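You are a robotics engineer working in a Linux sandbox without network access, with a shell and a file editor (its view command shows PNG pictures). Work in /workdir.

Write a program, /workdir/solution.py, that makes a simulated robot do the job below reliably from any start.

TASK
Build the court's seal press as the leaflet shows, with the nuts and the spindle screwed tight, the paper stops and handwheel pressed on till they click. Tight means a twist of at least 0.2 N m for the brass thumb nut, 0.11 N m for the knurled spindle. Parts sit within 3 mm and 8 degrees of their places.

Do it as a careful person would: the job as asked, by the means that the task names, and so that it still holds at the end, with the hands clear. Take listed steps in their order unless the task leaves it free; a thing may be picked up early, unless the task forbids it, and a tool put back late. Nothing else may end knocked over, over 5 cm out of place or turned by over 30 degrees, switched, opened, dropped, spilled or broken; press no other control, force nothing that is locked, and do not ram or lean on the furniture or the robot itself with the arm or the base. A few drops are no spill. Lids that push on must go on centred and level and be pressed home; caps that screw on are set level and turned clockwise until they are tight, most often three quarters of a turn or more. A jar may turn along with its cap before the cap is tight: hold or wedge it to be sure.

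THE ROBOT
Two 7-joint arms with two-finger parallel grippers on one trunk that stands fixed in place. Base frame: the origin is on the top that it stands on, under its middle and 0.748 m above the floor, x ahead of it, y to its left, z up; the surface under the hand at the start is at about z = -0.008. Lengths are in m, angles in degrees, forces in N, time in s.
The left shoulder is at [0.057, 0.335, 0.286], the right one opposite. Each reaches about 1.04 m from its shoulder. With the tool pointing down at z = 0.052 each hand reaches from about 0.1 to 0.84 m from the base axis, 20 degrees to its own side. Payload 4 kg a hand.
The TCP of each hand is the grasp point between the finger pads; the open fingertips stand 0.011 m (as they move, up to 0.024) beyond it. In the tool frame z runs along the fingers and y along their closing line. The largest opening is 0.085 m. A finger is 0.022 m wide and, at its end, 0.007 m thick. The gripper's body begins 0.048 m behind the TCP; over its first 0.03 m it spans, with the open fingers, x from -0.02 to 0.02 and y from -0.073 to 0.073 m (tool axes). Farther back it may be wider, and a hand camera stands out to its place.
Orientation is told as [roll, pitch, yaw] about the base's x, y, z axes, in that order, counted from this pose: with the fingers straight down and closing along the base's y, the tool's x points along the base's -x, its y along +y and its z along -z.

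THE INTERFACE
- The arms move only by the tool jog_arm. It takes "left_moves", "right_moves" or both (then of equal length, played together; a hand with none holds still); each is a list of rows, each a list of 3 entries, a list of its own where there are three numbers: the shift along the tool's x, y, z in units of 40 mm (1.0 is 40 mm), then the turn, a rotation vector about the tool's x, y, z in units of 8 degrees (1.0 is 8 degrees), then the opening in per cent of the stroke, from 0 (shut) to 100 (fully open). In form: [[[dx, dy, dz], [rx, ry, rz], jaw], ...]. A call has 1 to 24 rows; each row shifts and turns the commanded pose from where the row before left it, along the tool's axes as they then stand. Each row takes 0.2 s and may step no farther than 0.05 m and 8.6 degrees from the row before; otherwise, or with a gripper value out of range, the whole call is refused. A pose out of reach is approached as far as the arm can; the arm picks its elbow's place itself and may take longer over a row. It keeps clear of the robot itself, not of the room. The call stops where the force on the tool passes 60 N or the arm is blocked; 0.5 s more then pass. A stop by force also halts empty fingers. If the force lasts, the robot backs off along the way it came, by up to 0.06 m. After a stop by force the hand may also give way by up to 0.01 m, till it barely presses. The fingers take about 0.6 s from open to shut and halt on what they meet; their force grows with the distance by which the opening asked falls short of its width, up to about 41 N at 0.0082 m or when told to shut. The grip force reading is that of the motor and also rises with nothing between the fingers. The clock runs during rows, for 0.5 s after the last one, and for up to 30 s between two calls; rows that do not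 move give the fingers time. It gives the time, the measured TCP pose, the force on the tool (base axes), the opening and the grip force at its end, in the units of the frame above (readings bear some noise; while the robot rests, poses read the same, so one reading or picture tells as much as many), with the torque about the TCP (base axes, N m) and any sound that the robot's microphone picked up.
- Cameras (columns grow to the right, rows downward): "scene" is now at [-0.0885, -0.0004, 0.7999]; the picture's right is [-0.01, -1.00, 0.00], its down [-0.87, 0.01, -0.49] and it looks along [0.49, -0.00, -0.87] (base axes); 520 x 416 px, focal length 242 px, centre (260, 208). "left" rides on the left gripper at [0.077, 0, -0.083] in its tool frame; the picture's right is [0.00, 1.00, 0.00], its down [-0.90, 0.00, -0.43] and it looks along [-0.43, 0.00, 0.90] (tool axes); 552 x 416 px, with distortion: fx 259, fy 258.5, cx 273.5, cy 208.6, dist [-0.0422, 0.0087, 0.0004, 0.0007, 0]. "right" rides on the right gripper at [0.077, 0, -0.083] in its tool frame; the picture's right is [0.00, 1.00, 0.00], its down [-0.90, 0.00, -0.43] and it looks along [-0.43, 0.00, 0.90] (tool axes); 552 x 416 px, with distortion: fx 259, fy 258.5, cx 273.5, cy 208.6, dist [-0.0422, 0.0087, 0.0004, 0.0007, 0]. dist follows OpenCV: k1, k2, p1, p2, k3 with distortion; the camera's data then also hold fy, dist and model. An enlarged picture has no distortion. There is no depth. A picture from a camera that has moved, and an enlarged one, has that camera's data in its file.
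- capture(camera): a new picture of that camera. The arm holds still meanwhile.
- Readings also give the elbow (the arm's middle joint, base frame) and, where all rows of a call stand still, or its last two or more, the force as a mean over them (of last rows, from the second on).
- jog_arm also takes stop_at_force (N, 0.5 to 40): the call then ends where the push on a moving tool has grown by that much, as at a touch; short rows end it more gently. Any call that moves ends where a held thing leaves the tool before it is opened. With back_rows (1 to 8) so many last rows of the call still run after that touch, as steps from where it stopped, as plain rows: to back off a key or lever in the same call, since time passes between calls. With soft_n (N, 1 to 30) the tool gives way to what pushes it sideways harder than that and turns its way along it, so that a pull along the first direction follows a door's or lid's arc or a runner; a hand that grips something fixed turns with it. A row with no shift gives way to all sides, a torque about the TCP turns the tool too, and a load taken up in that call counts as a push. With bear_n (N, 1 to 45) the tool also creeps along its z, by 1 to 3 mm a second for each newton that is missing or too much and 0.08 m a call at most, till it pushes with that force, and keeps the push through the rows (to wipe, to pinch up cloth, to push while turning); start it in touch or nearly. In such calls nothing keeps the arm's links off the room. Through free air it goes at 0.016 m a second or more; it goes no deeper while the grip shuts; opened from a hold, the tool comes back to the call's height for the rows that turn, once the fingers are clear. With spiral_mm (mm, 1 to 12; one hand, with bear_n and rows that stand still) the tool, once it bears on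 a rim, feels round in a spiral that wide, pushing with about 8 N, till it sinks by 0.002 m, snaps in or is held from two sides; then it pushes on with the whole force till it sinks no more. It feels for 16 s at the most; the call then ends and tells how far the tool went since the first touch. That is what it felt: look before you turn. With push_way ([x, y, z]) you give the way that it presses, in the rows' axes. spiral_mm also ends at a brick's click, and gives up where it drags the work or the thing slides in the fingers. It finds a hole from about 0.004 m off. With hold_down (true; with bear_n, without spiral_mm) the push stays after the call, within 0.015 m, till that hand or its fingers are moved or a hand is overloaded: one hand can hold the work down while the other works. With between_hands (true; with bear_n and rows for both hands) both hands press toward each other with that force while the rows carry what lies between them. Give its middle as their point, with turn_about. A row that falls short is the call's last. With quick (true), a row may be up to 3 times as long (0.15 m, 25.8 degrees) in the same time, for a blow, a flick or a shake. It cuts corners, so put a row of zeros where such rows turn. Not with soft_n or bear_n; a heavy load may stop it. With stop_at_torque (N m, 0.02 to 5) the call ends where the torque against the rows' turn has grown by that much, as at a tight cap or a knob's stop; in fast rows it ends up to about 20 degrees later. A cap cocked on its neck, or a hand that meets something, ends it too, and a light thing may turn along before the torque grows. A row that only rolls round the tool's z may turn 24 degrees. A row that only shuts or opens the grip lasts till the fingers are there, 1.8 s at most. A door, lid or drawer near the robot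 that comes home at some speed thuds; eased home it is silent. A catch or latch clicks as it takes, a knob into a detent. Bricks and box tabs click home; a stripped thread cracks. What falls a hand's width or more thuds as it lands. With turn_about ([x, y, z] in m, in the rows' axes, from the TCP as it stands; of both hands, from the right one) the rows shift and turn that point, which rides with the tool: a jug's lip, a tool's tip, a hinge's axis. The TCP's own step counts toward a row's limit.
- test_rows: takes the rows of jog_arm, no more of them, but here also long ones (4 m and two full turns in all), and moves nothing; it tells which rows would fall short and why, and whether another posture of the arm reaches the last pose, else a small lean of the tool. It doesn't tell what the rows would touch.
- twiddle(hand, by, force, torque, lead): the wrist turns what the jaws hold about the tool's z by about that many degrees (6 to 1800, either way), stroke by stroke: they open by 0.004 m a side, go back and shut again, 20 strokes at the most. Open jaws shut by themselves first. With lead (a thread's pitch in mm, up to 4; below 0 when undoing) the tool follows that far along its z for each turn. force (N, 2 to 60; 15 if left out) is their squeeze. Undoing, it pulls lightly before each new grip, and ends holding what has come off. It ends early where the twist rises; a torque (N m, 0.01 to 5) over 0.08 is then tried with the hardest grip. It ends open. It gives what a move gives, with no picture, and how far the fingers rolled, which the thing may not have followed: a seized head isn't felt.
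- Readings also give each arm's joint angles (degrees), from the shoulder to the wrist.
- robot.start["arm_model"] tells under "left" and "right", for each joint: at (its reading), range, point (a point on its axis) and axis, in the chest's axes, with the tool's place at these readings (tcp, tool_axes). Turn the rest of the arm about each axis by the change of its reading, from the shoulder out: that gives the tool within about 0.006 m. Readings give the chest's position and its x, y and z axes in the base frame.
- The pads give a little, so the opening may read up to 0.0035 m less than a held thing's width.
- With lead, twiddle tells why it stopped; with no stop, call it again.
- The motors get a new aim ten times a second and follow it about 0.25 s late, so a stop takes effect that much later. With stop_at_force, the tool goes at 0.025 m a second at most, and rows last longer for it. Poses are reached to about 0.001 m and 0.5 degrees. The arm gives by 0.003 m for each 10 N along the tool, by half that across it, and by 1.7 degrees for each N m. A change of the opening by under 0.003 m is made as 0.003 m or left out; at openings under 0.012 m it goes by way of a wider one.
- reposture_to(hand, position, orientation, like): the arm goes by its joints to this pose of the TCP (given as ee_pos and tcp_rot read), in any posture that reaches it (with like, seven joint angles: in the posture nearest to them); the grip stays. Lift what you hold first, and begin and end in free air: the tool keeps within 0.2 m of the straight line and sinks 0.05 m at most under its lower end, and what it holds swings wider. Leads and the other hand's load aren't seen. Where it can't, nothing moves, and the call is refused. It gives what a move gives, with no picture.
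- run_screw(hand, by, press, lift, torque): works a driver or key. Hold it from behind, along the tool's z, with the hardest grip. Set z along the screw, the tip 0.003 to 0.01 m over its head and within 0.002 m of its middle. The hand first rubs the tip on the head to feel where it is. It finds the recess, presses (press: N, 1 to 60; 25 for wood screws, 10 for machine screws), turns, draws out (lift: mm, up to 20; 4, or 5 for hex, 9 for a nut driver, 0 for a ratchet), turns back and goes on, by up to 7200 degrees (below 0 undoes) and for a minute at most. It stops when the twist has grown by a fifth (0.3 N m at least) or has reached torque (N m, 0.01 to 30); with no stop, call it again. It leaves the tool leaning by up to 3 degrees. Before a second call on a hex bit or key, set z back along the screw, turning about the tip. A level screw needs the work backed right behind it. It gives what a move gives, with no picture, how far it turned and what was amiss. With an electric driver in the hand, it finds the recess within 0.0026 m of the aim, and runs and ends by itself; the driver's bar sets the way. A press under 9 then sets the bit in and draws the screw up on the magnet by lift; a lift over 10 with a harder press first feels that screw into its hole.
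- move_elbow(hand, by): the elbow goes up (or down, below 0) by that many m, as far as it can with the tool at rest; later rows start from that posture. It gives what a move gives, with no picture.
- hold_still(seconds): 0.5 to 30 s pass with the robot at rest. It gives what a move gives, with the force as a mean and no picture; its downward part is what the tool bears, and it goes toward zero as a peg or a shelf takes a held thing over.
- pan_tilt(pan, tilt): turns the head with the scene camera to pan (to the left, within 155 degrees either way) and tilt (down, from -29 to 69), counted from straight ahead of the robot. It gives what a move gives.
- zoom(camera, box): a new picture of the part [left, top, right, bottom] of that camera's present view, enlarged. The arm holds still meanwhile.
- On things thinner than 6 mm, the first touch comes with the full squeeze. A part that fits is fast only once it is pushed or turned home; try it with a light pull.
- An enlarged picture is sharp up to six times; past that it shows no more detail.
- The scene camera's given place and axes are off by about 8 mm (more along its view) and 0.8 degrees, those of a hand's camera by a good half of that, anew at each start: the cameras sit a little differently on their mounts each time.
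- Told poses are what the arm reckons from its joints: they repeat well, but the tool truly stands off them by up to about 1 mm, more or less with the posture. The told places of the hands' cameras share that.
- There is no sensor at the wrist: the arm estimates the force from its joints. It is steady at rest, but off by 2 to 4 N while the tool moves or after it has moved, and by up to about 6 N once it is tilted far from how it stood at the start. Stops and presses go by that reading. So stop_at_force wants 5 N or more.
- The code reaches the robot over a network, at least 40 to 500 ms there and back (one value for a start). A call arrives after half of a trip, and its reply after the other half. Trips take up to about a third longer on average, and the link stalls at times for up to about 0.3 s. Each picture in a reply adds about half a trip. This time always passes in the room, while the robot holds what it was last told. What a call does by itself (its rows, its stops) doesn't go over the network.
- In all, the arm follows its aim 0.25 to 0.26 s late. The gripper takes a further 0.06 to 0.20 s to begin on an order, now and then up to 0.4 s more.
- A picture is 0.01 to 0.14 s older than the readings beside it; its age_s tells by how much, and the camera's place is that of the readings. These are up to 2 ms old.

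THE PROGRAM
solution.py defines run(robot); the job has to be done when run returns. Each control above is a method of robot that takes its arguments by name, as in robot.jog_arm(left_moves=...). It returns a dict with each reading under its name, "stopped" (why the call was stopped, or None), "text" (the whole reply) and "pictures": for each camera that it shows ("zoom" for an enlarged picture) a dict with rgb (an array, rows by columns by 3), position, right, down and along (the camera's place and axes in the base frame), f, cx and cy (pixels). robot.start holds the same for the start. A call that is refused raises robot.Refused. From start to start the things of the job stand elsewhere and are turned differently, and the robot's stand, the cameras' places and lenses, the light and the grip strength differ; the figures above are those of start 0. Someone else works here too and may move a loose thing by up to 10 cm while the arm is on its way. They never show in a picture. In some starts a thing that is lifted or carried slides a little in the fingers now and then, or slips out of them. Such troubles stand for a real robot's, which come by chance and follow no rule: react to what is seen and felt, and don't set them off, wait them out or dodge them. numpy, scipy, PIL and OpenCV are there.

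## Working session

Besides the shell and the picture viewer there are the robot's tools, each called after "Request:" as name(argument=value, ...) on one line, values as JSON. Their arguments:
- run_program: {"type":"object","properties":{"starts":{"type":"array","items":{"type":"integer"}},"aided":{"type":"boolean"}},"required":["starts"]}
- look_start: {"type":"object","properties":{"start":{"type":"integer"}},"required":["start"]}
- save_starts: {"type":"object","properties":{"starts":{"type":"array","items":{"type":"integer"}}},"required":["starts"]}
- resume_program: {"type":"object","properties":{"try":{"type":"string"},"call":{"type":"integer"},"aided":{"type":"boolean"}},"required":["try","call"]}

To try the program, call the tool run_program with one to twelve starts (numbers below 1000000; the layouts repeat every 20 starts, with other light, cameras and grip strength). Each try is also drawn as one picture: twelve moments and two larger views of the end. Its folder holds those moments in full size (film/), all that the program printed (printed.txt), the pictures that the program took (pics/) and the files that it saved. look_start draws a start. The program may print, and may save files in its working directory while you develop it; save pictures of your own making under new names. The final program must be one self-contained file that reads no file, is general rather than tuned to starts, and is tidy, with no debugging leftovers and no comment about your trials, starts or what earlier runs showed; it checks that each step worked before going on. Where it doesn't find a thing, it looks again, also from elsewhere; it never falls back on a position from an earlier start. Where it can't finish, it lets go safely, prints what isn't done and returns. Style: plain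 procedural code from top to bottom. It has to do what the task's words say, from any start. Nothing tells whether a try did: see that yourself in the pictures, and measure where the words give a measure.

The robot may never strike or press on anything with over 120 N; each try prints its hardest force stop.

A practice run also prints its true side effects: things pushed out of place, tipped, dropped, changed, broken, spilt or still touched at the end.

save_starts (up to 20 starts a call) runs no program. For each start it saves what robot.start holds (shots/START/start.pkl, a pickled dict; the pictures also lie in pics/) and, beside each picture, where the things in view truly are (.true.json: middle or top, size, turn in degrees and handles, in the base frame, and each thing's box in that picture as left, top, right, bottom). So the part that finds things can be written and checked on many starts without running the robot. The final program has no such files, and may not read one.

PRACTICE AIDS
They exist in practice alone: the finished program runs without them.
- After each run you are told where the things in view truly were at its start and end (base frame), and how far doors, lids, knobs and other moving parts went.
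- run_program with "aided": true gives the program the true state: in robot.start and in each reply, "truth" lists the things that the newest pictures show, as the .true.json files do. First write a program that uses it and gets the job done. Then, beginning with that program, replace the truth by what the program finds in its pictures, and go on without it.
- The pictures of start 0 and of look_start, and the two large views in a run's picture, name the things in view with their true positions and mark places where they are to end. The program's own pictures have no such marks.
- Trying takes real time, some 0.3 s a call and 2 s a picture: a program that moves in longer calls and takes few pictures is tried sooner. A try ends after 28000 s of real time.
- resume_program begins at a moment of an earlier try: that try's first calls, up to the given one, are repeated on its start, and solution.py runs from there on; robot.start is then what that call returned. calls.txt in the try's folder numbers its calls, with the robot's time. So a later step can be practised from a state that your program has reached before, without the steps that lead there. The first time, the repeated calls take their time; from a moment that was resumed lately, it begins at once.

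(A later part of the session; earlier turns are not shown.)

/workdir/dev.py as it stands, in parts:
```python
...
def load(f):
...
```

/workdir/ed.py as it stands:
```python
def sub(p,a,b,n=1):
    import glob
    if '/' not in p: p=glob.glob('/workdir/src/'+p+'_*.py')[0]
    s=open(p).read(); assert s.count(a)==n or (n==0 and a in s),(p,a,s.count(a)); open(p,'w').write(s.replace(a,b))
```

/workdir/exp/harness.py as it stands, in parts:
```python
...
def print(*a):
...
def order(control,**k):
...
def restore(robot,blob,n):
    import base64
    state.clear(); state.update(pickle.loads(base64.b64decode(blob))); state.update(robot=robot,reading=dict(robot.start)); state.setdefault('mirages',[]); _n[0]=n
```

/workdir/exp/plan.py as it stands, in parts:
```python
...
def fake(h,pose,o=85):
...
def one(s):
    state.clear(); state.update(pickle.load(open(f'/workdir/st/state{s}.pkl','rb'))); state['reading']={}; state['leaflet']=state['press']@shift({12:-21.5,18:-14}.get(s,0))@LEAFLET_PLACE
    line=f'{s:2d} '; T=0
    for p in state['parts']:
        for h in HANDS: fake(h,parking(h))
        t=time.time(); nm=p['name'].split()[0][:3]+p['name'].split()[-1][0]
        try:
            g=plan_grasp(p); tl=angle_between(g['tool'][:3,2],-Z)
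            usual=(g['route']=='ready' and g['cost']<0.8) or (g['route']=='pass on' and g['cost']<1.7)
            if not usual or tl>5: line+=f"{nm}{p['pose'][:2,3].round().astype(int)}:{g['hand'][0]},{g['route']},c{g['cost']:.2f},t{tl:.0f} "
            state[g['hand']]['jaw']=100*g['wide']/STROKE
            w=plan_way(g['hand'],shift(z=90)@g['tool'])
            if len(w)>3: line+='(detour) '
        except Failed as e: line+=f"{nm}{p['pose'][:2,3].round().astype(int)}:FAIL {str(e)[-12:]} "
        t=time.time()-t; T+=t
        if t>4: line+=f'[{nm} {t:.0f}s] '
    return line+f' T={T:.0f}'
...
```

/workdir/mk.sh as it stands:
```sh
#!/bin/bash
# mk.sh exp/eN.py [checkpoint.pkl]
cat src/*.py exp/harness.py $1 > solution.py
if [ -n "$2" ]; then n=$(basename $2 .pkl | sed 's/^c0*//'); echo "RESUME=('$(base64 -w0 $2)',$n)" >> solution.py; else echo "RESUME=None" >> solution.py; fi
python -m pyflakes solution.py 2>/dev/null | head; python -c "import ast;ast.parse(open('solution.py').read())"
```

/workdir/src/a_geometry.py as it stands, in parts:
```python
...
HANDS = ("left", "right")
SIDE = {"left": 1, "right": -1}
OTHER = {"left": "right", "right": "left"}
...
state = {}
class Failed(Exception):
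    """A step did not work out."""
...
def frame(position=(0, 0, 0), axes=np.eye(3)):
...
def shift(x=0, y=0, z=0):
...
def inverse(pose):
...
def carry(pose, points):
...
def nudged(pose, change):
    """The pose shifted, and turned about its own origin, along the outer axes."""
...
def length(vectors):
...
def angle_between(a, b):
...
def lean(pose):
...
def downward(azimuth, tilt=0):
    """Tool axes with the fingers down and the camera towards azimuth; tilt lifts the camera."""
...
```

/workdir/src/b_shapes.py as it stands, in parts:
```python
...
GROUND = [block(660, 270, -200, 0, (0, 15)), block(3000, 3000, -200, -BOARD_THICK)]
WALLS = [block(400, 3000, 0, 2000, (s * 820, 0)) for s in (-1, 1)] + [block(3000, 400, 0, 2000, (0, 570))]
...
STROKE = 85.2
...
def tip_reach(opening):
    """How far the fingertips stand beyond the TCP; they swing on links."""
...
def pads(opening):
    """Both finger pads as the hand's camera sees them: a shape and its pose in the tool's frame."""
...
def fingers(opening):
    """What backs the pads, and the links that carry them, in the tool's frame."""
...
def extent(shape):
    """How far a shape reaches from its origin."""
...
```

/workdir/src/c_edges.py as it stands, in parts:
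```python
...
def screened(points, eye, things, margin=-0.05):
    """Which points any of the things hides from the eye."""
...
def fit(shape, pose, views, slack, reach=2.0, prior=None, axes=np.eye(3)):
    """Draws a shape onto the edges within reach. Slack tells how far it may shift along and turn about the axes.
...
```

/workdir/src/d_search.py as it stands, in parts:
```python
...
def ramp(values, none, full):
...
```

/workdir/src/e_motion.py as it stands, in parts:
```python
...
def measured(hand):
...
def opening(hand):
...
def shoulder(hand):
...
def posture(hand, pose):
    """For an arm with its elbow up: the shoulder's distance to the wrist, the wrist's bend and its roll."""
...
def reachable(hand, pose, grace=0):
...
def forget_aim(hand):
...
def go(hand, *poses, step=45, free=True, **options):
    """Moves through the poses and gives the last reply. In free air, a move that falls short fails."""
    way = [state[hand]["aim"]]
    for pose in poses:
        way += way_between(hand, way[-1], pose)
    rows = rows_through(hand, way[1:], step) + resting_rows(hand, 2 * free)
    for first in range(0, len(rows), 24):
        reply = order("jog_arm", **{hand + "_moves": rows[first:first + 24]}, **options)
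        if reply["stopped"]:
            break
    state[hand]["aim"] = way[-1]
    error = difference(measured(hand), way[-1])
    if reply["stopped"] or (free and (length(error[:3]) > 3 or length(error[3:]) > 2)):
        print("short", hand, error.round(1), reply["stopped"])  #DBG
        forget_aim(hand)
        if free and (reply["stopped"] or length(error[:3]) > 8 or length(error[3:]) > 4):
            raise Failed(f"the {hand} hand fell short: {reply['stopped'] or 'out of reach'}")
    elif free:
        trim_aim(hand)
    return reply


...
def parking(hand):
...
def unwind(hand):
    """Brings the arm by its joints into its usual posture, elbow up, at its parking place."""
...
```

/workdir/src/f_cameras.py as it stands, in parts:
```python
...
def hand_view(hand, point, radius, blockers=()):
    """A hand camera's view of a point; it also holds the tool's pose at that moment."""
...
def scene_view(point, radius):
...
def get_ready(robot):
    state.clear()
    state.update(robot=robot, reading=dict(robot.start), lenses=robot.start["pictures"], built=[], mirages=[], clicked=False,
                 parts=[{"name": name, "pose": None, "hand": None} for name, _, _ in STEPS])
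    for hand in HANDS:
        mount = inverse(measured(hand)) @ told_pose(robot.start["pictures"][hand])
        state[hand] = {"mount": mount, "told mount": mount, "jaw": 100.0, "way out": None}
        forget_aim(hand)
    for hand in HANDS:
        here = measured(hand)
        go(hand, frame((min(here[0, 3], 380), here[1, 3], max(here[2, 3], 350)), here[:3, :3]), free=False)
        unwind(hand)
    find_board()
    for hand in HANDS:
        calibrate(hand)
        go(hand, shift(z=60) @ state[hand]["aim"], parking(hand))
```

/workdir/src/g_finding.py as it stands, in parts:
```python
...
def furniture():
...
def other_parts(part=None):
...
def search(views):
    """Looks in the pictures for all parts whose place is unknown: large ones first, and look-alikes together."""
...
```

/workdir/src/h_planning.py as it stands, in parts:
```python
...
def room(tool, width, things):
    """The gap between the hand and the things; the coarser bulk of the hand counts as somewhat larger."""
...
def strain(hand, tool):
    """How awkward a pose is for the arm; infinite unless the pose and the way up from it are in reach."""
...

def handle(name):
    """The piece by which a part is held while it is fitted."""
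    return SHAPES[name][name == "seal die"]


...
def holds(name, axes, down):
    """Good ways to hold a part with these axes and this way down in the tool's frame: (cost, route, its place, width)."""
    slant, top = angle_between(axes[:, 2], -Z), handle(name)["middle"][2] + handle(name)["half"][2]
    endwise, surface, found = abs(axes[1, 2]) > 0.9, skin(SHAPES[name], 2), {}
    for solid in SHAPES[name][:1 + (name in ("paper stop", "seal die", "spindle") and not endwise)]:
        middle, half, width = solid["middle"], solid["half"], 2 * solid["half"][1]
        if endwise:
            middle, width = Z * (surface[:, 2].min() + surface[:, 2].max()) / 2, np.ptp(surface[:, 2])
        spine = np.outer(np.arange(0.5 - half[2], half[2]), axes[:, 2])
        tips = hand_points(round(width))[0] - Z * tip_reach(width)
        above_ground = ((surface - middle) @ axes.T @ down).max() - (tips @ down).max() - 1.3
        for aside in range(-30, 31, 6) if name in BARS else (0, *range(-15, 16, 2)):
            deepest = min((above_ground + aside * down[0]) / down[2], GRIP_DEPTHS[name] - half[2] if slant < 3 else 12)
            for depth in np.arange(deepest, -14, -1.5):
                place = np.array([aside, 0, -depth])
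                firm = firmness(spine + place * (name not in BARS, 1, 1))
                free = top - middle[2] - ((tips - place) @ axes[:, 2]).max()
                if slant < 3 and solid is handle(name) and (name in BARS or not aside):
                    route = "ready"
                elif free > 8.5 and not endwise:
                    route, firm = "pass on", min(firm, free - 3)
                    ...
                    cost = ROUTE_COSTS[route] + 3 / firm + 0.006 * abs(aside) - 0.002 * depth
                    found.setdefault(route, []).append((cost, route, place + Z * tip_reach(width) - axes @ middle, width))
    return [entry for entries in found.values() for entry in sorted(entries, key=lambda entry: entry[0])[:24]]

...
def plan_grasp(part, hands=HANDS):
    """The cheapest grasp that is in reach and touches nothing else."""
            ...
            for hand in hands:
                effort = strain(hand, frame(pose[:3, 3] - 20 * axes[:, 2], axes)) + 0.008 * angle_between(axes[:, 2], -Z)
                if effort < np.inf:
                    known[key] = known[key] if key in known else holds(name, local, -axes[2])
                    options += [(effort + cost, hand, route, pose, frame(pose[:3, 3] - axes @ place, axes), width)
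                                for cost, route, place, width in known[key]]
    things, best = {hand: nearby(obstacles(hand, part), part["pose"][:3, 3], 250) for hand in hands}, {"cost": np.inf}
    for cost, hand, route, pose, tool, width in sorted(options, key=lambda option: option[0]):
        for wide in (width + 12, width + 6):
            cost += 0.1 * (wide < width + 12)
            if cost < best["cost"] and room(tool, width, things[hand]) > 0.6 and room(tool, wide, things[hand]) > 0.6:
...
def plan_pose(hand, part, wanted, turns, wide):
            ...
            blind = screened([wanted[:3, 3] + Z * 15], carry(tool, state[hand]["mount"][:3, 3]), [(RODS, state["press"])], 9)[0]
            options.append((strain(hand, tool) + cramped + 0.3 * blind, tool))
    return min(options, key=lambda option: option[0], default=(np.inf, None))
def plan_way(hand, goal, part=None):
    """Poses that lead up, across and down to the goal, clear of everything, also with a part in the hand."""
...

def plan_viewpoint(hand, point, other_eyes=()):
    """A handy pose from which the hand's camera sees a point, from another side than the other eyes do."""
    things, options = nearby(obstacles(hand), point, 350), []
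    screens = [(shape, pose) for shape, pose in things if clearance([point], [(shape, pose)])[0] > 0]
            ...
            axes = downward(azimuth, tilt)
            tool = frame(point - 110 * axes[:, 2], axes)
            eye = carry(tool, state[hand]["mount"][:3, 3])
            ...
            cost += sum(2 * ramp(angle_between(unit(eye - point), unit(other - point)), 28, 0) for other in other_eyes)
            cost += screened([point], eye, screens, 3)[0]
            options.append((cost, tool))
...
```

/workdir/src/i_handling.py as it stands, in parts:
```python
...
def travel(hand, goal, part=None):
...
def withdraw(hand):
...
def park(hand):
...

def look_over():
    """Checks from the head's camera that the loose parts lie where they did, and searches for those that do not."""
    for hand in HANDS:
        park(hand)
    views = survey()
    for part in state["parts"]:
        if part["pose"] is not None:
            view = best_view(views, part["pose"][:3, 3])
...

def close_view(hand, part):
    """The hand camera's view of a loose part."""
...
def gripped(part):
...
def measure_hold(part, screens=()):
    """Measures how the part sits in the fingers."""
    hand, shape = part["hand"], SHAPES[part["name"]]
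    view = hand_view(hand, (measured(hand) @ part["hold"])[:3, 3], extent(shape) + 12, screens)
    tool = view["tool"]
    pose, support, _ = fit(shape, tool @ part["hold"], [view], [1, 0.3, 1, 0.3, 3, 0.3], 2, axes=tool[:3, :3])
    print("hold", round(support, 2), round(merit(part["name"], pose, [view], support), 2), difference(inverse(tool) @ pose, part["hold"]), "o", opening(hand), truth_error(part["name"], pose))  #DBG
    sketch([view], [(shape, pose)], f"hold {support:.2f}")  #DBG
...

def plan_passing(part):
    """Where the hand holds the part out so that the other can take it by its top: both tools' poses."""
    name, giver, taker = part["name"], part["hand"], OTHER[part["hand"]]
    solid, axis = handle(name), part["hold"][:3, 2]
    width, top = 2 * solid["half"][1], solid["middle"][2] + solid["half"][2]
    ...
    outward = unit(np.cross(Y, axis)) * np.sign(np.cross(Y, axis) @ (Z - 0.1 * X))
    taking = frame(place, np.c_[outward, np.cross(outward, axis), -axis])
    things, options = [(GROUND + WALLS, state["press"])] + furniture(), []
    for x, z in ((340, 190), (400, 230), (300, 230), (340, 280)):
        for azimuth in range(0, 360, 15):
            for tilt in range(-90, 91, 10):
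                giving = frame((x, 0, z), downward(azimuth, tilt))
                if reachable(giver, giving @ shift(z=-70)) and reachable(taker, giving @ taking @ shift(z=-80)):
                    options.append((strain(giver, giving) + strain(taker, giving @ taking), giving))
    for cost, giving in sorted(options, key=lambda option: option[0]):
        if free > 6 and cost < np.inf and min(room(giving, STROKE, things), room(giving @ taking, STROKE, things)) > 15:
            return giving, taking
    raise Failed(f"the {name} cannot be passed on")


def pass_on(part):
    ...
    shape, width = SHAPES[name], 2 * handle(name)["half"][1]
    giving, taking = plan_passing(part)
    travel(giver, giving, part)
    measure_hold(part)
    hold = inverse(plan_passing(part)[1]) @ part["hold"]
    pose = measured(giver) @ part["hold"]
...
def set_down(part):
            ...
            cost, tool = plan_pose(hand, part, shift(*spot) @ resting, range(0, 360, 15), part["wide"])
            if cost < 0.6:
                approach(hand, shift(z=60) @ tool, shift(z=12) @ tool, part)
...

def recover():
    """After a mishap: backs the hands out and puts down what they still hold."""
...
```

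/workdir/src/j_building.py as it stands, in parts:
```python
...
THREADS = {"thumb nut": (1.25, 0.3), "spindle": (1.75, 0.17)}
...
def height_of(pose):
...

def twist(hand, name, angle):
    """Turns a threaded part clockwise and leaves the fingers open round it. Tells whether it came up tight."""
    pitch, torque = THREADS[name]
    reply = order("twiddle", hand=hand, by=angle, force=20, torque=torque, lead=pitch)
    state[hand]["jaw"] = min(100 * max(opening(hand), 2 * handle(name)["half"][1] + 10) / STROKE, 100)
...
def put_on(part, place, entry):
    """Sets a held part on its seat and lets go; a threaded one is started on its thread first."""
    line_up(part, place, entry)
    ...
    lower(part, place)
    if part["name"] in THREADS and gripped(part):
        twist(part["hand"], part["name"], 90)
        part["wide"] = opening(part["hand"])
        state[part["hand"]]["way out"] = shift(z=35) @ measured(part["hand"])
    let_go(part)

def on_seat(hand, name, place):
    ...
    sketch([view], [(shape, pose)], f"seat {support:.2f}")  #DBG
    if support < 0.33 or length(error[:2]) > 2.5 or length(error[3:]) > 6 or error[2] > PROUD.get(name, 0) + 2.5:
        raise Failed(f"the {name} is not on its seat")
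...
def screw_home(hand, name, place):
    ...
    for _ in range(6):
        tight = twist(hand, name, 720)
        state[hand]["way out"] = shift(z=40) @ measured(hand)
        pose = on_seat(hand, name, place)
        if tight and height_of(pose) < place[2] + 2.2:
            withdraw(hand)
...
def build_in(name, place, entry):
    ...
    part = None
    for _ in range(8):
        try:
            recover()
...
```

View /workdir/v/a.png

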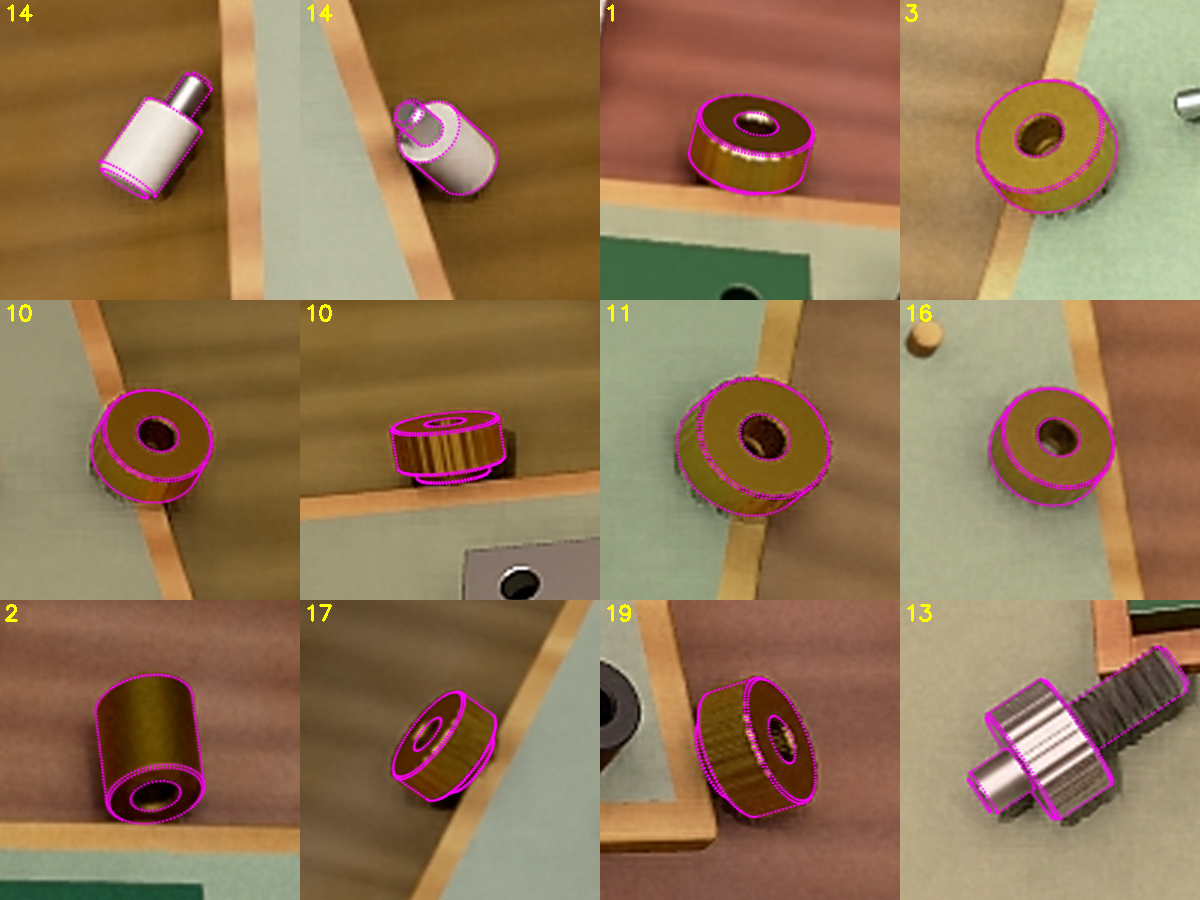

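```bash
cd /workdir && python - <<'E'
from ed import sub
# (a) more holds, built lazily
sub('h','''                    found.setdefault(route, []).append((cost, route, place + Z * tip_reach(width) - axes @ middle, width))
    return [entry for entries in found.values() for entry in sorted(entries, key=lambda entry: entry[0])[:24]]''',
'''                    entry = (cost, route, place + Z * tip_reach(width) - axes @ middle, width)
                    found.setdefault((route, width, aside), []).append(entry)
    return [entry for entries in found.values() for entry in sorted(entries, key=lambda entry: entry[0])[:5]]''')
sub('h','''                    options += [(effort + cost, hand, route, pose, frame(pose[:3, 3] - axes @ place, axes), width)
                                for cost, route, place, width in known[key]]''','''                    options += [(effort + cost, hand, pose, axes, *hold) for cost, *hold in known[key]]''')
sub('h','''    for cost, hand, route, pose, tool, width in sorted(options, key=lambda option: option[0]):
        for wide in (width + 12, width + 6):
''','''    for cost, hand, pose, axes, route, place, width in sorted(options, key=lambda option: option[0]):
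        if cost > best["cost"]:
            break
        tool = frame(pose[:3, 3] - axes @ place, axes)
        for wide in (width + 12, width + 6):
''')
# (b) variation after repeated failures
sub('h','''def handle(name):''','''def whim():
    """A random cost that grows with repeated mishaps, so that a plan that keeps failing gives way to others."""
    return state["dice"].uniform(0, 0.25 * max(state["mishaps"] - 1, 0))


def handle(name):''')
sub('h','''+ 0.008 * angle_between(axes[:, 2], -Z)
''','''+ 0.008 * angle_between(axes[:, 2], -Z) + whim()
''')
sub('h','strain(hand, tool) + cramped + 0.3 * blind,','strain(hand, tool) + cramped + 0.3 * blind + whim(),')
sub('h','cost += screened([point], eye, screens, 3)[0]','cost += screened([point], eye, screens, 3)[0] + whim()')
sub('f','''built=[], mirages=[], clicked=False,
                 parts''','''dice=np.random.default_rng(0),
                 built=[], mirages=[], mishaps=0, clicked=False,
                 parts''')
sub('i','if cost < 0.6:','if cost < 0.6 + 0.2 * state["mishaps"]:')
sub('exp/harness.py',"state.setdefault('mirages',[]);","[state.setdefault(*a) for a in (('mirages',[]),('mishaps',0),('dice',np.random.default_rng(0)))];")
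sub('exp/plan.py',"state['reading']={};","state['reading']={}; state.update(mishaps=0,dice=np.random.default_rng(0));")
# (c) hand-over low and beside the press
sub('i','''    things, options = [(GROUND + WALLS, state["press"])] + furniture(), []
    for x, z in ((340, 190), (400, 230), (300, 230), (340, 280)):
        for azimuth in range(0, 360, 15):
            for tilt in range(-90, 91, 10):
                giving = frame((x, 0, z), downward(azimuth, tilt))
                if reachable(giver, giving @ shift(z=-70)) and reachable(taker, giving @ taking @ shift(z=-80)):
                    options.append((strain(giver, giving) + strain(taker, giving @ taking), giving))
    for cost, giving in sorted(options, key=lambda option: option[0]):
        if free > 6 and cost < np.inf and min(room(giving, STROKE, things), room(giving @ taking, STROKE, things)) > 15:
            return giving, taking
    raise Failed(f"the {name} cannot be passed on")
''','''    if free < 6:
        raise Failed(f"too little of the {name} stands out of the fingers")
    return taking


def plan_passing(part):
    """The pose in which the hand holds the part out to the other: low and beside the press, in case it falls."""
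    giver, taker, taking = part["hand"], OTHER[part["hand"]], taking_pose(part)
    things, options = [(GROUND + WALLS, state["press"])] + furniture() + other_parts(), []
    attitudes = [downward(azimuth, tilt) for azimuth in range(0, 360, 15) for tilt in range(-90, 91, 10)]
    attitudes = [axes for axes in attitudes if SIDE[giver] * (axes @ (taking[:3, 2] - Z))[1] > 0]
    for point in [(x, y, z) for x in (300, 380) for y in range(-180, 181, 90) for z in (130, 190, 260)]:
        risk = 0.6 * ramp(length(point[:2] - state["press"][:2, 3]), 180, 90) + 0.002 * point[2]
        for axes in attitudes:
            giving = frame(point, axes)
            if reachable(giver, giving @ shift(z=-70)) and reachable(taker, giving @ taking @ shift(z=-80)):
                options.append((risk + strain(giver, giving) + strain(taker, giving @ taking) + whim(), giving))
    for cost, giving in sorted(options, key=lambda option: option[0]):
        tools = [tool @ shift(z=back) for tool in (giving, giving @ taking) for back in (0, -70)]
        if cost < np.inf and all(room(tool, STROKE, things) > 20 for tool in tools):
            print("passing at", giving[:3, 2:].T.ravel(), (giving @ taking)[:3, 2], round(cost, 2))  #DBG
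            return giving
    raise Failed(f"the {part['name']} cannot be passed on")
''')
sub('i','''def plan_passing(part):
    """Where the hand holds the part out so that the other can take it by its top: both tools' poses."""
    name, giver, taker = part["name"], part["hand"], OTHER[part["hand"]]
''','''def taking_pose(part):
    """Where the other hand takes a held part by its top, in the frame of the hand that holds it."""
    name = part["name"]
''')
sub('i','''    taking = frame(place, np.c_[outward, np.cross(outward, axis), -axis])
''','')
sub('i','''    return taking
''','''    return frame(place, np.c_[outward, np.cross(outward, axis), -axis])
''')
sub('i','''    giving, taking = plan_passing(part)
    travel(giver, giving, part)
''','''    travel(giver, plan_passing(part), part)
''')
sub('i','inverse(plan_passing(part)[1])','inverse(taking_pose(part))')
# (d) wide in-hand search
sub('i','''    """Measures how the part sits in the fingers."""''','''    """Measures how the part sits in the fingers; it may have slid or swung between the pads."""''')
sub('i','''    pose, support, _ = fit(shape, tool @ part["hold"], [view], [1, 0.3, 1, 0.3, 3, 0.3], 2, axes=tool[:3, :3])
''','''
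    def fitted(x, z, swing):
        guess = tool @ nudged(part["hold"], np.array([x, 0, z, 0, swing, 0]))
        pose, support, _ = fit(shape, guess, [view], [1, 0.3, 1, 0.3, 3, 0.3], 2, axes=tool[:3, :3])
        return support - 0.004 * length([x, z, swing / 2]), pose

    support, pose = max((fitted(x, z, swing) for x in (0, -5, 5) for z in (0, -5, 5, 10) for swing in (0, -10, 10)),
                        key=lambda result: result[0])
''')
sub('i','extent(shape) + 12, screens)','extent(shape) + 16, screens)')
# (e)
sub('j','''    """Sets a held part on its seat and lets go; a threaded one is started on its thread first."""''','''    """Sets a held part on its seat and lets go."""''')
sub('j','''    if part["name"] in THREADS and gripped(part):
        twist(part["hand"], part["name"], 90)
        part["wide"] = opening(part["hand"])
        state[part["hand"]]["way out"] = shift(z=35) @ measured(part["hand"])
''','')
sub('j','def twist(hand, name, angle):','def twist(hand, name):'); sub('j','by=angle','by=760'); sub('j','twist(hand, name, 720)','twist(hand, name)')
sub('j','height_of(pose) < place[2] + 2.2','height_of(pose) < place[2] + 2.6')
sub('j','PROUD.get(name, 0) + 2.5:','PROUD.get(name, 0) + 3:')
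sub('j','for _ in range(8):\n        try:','for state["mishaps"] in range(12):\n        try:')
sub('j','for state["mishaps"] in range(12):\n        try:','for attempt in range(12):\n        state["mishaps"] = attempt\n        try:')
# (f, g) choice of twin, wider search
sub('i','''    look_over()
    known = [part for part in state["parts"] if part["name"] == name and part["pose"] is not None]
    if not known:
        raise Failed(f"the {name} is not to be found")
    part = min(known, key=lambda part: length(part["pose"][:3, 3] - goal))
''','''    look_over()
    if not known(name):
        look_further(name)
    part = min(known(name), key=lambda part: length(part["pose"][:3, 3] - goal) / 2000 - part["merit"] + whim())
''')
sub('i','''def close_view(hand, part):''','''def known(name):
    return [part for part in state["parts"] if part["name"] == name and part["pose"] is not None]


def look_further(name):
    """Searches beyond the board with the head's camera, then with the hands' cameras where the head cannot see."""
    press = state["press"]
    search([scene_view(carry(press, (x, y, 0)), 130) for x in range(-520, 521, 260) for y in (-260, -85, 115, 290)
            if abs(x) > 300 or abs(y) > 200])
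    for x, y in ((0, 70), (-90, 0), (90, 0), (0, -60), *((x, y) for x in (-230, 230, -430, 430) for y in (170, 0, -170))):
        if known(name):
            return
        point = carry(press, (x, y, 0))
        hand = min(HANDS, key=lambda hand: length(point - shoulder(hand)))
        state[hand]["jaw"] = 100.0
        try:
            park(OTHER[hand])
            travel(hand, plan_viewpoint(hand, point, distance=200))
        except Failed:
            continue
        search([hand_view(hand, point, 130, furniture())])
    if not known(name):
        raise Failed(f"the {name} is not to be found")


def close_view(hand, part):''')
sub('h','def plan_viewpoint(hand, point, other_eyes=()):','def plan_viewpoint(hand, point, other_eyes=(), distance=110):')
sub('h','point - 110 * axes[:, 2]','point - distance * axes[:, 2]'); sub('h','point, 350), []','point, distance + 240), []')
# (h) stuck arm
sub('i','''    for hand in HANDS:
        withdraw(hand)
    for part''','''    for hand in HANDS:
        if state[hand].pop("stuck", False):
            free_arm(hand)
        withdraw(hand)
    for part''')
sub('i','''def recover():''','''def free_arm(hand):
    """Lifts an arm that could not follow its way, and brings it back into its usual posture."""
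    state[hand]["way out"] = None
    order("move_elbow", hand=hand, by=0.3)
    forget_aim(hand)
    go(hand, shift(z=max(260 - measured(hand)[2, 3], 10)) @ measured(hand), step=20, free=False)
    if measured(hand)[2, 3] > 200:
        unwind(hand)
    forget_aim(hand)


def recover():''')
sub('e','''        if free and (reply["stopped"] or length(error[:3]) > 8 or length(error[3:]) > 4):
''','''        if free and (reply["stopped"] or length(error[:3]) > 8 or length(error[3:]) > 4):
            state[hand]["stuck"] = not reply["stopped"]
''')
E
./mk.sh exp/none.py; PYTHONPATH=$PYTHONPATH:. python exp/plan.py 14 2 4 7 8 9
cat > /tmp/s4.py <<'E'
import sys; sys.path.insert(0,'/workdir')
exec(open('exp/plan.py').read().split('def one')[0])
for s in (0,2,7,10,13,17):
    state.clear(); state.update(pickle.load(open(f'/workdir/st/state{s}.pkl','rb'))); state.update(reading={},mishaps=0,dice=np.random.default_rng(0))
    print(s,state['press'][:3,3])
    for p in state['parts']:
        if lean(p['pose'])<60: continue
        for h in HANDS: fake(h,parking(h))
        g=plan_grasp(p)
        if g['route']!='pass on': continue
        pose=p['pose']; p.update(pose=None,hand=g['hand'],hold=g['hold'],width=g['width']); t=time.time()
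        try:
            fake(g['hand'],shift(z=50)@g['tool'],g['width']); print(p['name'],g['hand'],end=' ')
            gv=plan_passing(p); plan_way(g['hand'],gv,p); fake(g['hand'],gv,g['width']); fake(OTHER[g['hand']],parking(OTHER[g['hand']]),40)
            plan_way(OTHER[g['hand']],gv@taking_pose(p)@shift(z=-80))
        except Failed as e: print('FAIL',e)
        p['pose']=pose
    print(time.time()-t)
E
python /tmp/s4.py
```

```text
14 paps[297 355]:l,lay down,c5.03,t15 paps[ 410 -321]:r,pass on,c1.59,t12 coud[238 110]:r,ready,c0.83,t0 blap[175 323]:r,ready,c1.15,t0 [blap 5s]  T=12
 2 paps[ 359 -457]:r,pass on,c1.53,t8 paps[366 210]:l,lay down,c4.23,t8 brap[ 473 -342]:l,pass on,c2.67,t45 spis[377  38]:l,lay down,c4.30,t0  T=8
 4 paps[ 213 -249]:l,pass on,c1.97,t8 paps[241 382]:l,pass on,c1.77,t23 coud[217 213]:r,ready,c1.00,t0 spis[267 241]:l,lay down,c4.39,t23  T=8
 7 paps[366 286]:l,pass on,c1.72,t0 paps[ 429 -256]:r,lay down,c4.32,t0 coud[462  59]:l,ready,c0.84,t0 blap[ 355 -344]:r,pass on,c1.44,t23  T=7
 8 paps[ 191 -310]:r,lay down,c4.68,t45 paps[336 271]:l,pass on,c2.11,t0 coud[217 164]:r,ready,c0.91,t0 [thun 6s] spis[309 169]:l,pass on,c1.29,t8  T=13
 9 paps[ 244 -395]:r,pass on,c1.77,t23 paps[304 316]:l,lay down,c4.40,t23  T=6
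0 [331.4404  15.7772   0.29  ]
paper stop right FAIL the paper stop cannot be passed on
paper stop left FAIL the paper stop cannot be passed on
spindle left FAIL the spindle cannot be passed on
2.0501129627227783
2 [335.5972 -67.7044   2.6542]
paper stop right FAIL the paper stop cannot be passed on
brass pillar left FAIL the brass pillar cannot be passed on
3.6731834411621094
7 [341.8144  11.7435   4.2413]
paper stop left FAIL the paper stop cannot be passed on
black pillar right FAIL the black pillar cannot be passed on
spindle right FAIL the spindle cannot be passed on
2.047257661819458
10 [314.7144 -95.5355   5.1853]
paper stop right FAIL the paper stop cannot be passed on
paper stop right FAIL the paper stop cannot be passed on
brass pillar right FAIL the brass pillar cannot be passed on
spindle left FAIL the spindle cannot be passed on
1.8491199016571045
13 [287.4271  -5.8305   3.5735]
paper stop left FAIL the paper stop cannot be passed on
paper stop right FAIL the paper stop cannot be passed on
brass pillar right FAIL the brass pillar cannot be passed on
4.556501626968384
17 [339.4564 105.6637   5.3324]
paper stop right FAIL the paper stop cannot be passed on
paper stop left FAIL the paper stop cannot be passed on
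black pillar right FAIL the black pillar cannot be passed on
spindle left FAIL the spindle cannot be passed on
2.360093116760254
```

```bash
cd /workdir && python - <<'E'
from ed import sub
sub('i','room(tool, STROKE, things) > 20','room(tool, STROKE, things) > 15')
E
python /tmp/s4.py | sed 's/  */ /g; s/\(\.[0-9][0-9]\)[0-9]*/\1/g'
```

```text
0 [331.44 15.77 0.29 ]
paper stop right passing at [ -0.19 0.73 -0.64 300. -180. 130. ] [ 0.19 -0.71 -0.67] 0.27
paper stop left passing at [ 0.38 -0.66 -0.64 300. -180. 130. ] [-0.36 0.63 -0.67] 0.27
spindle left passing at [ 0.38 -0.66 -0.64 300. -180. 130. ] [-0.36 0.63 -0.67] 0.27
1.10
2 [335.59 -67.70 2.65]
paper stop right passing at [ 0.38 0.66 -0.64 300. 180. 130. ] [-0.36 -0.63 -0.67] 0.27
brass pillar left passing at [ -0. -0.98 -0.17 380. 90. 130. ] [-0. 0.81 -0.57] 0.38
3.43
7 [341.81 11.74 4.24]
paper stop left passing at [ 0.08 -0.33 -0.93 300. -180. 130. ] [-0.24 0.90 -0.34 ] 0.43
black pillar right passing at [ 0. 0.76 -0.64 380. -180. 130. ] [-0. -0.88 -0.46] 0.27
spindle right passing at [ -0.16 0.62 -0.76 300. -180. 130. ] [ 0.19 -0.73 -0.64] 0.27
1.07
10 [314.71 -95.53 5.18]
paper stop right passing at [ 0.38 0.66 -0.64 300. 180. 130. ] [-0.32 -0.55 -0.76 ] 0.27
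paper stop right passing at [ 0.38 0.66 -0.64 300. 180. 130. ] [-0.36 -0.63 -0.67] 0.27
brass pillar right passing at [ 0.38 0.66 -0.64 300. 180. 130. ] [-0.36 -0.63 -0.67] 0.27
spindle left passing at [ -0. -0.34 -0.93 380. 90. 130. ] [ 0. 0.93 -0.34 ] 0.33
1.03
13 [287.42 -5.83 3.57]
paper stop left passing at [ -0. -0. -1. 300. 180. 130.] [-0.23 0.89 -0.38] 0.28
paper stop right passing at [ 0.38 0.66 -0.64 300. 180. 130. ] [-0.36 -0.63 -0.67] 0.27
brass pillar right passing at [ -0.19 0.73 -0.64 380. -180. 130. ] [ 0.21 -0.79 -0.57] 0.27
3.65
17 [339.45 105.66 5.33]
paper stop right passing at [ -0.16 0.62 -0.76 300. -180. 130. ] [ 0.19 -0.73 -0.64] 0.27
paper stop left passing at [ 0.08 -0.33 -0.93 300. -90. 130. ] [-0.21 0.79 -0.57] 0.36
black pillar right passing at [ 0. 0.76 -0.64 380. -90. 130. ] [-0. -0.88 -0.46] 0.27
spindle left passing at [ 0.38 -0.66 -0.64 300. -180. 130. ] [-0.26 0.46 -0.84] 0.27
1.01
```

```bash
cd /workdir && python - <<'E'
from ed import sub
sub('i','''180, 90) + 0.002 * point[2]
''','''180, 90) + 0.002 * point[2]
        risk += 0.0003 * length(point - measured(giver)[:3, 3])
''')
E
./mk.sh exp/none.py
```

```text
(no output)
```

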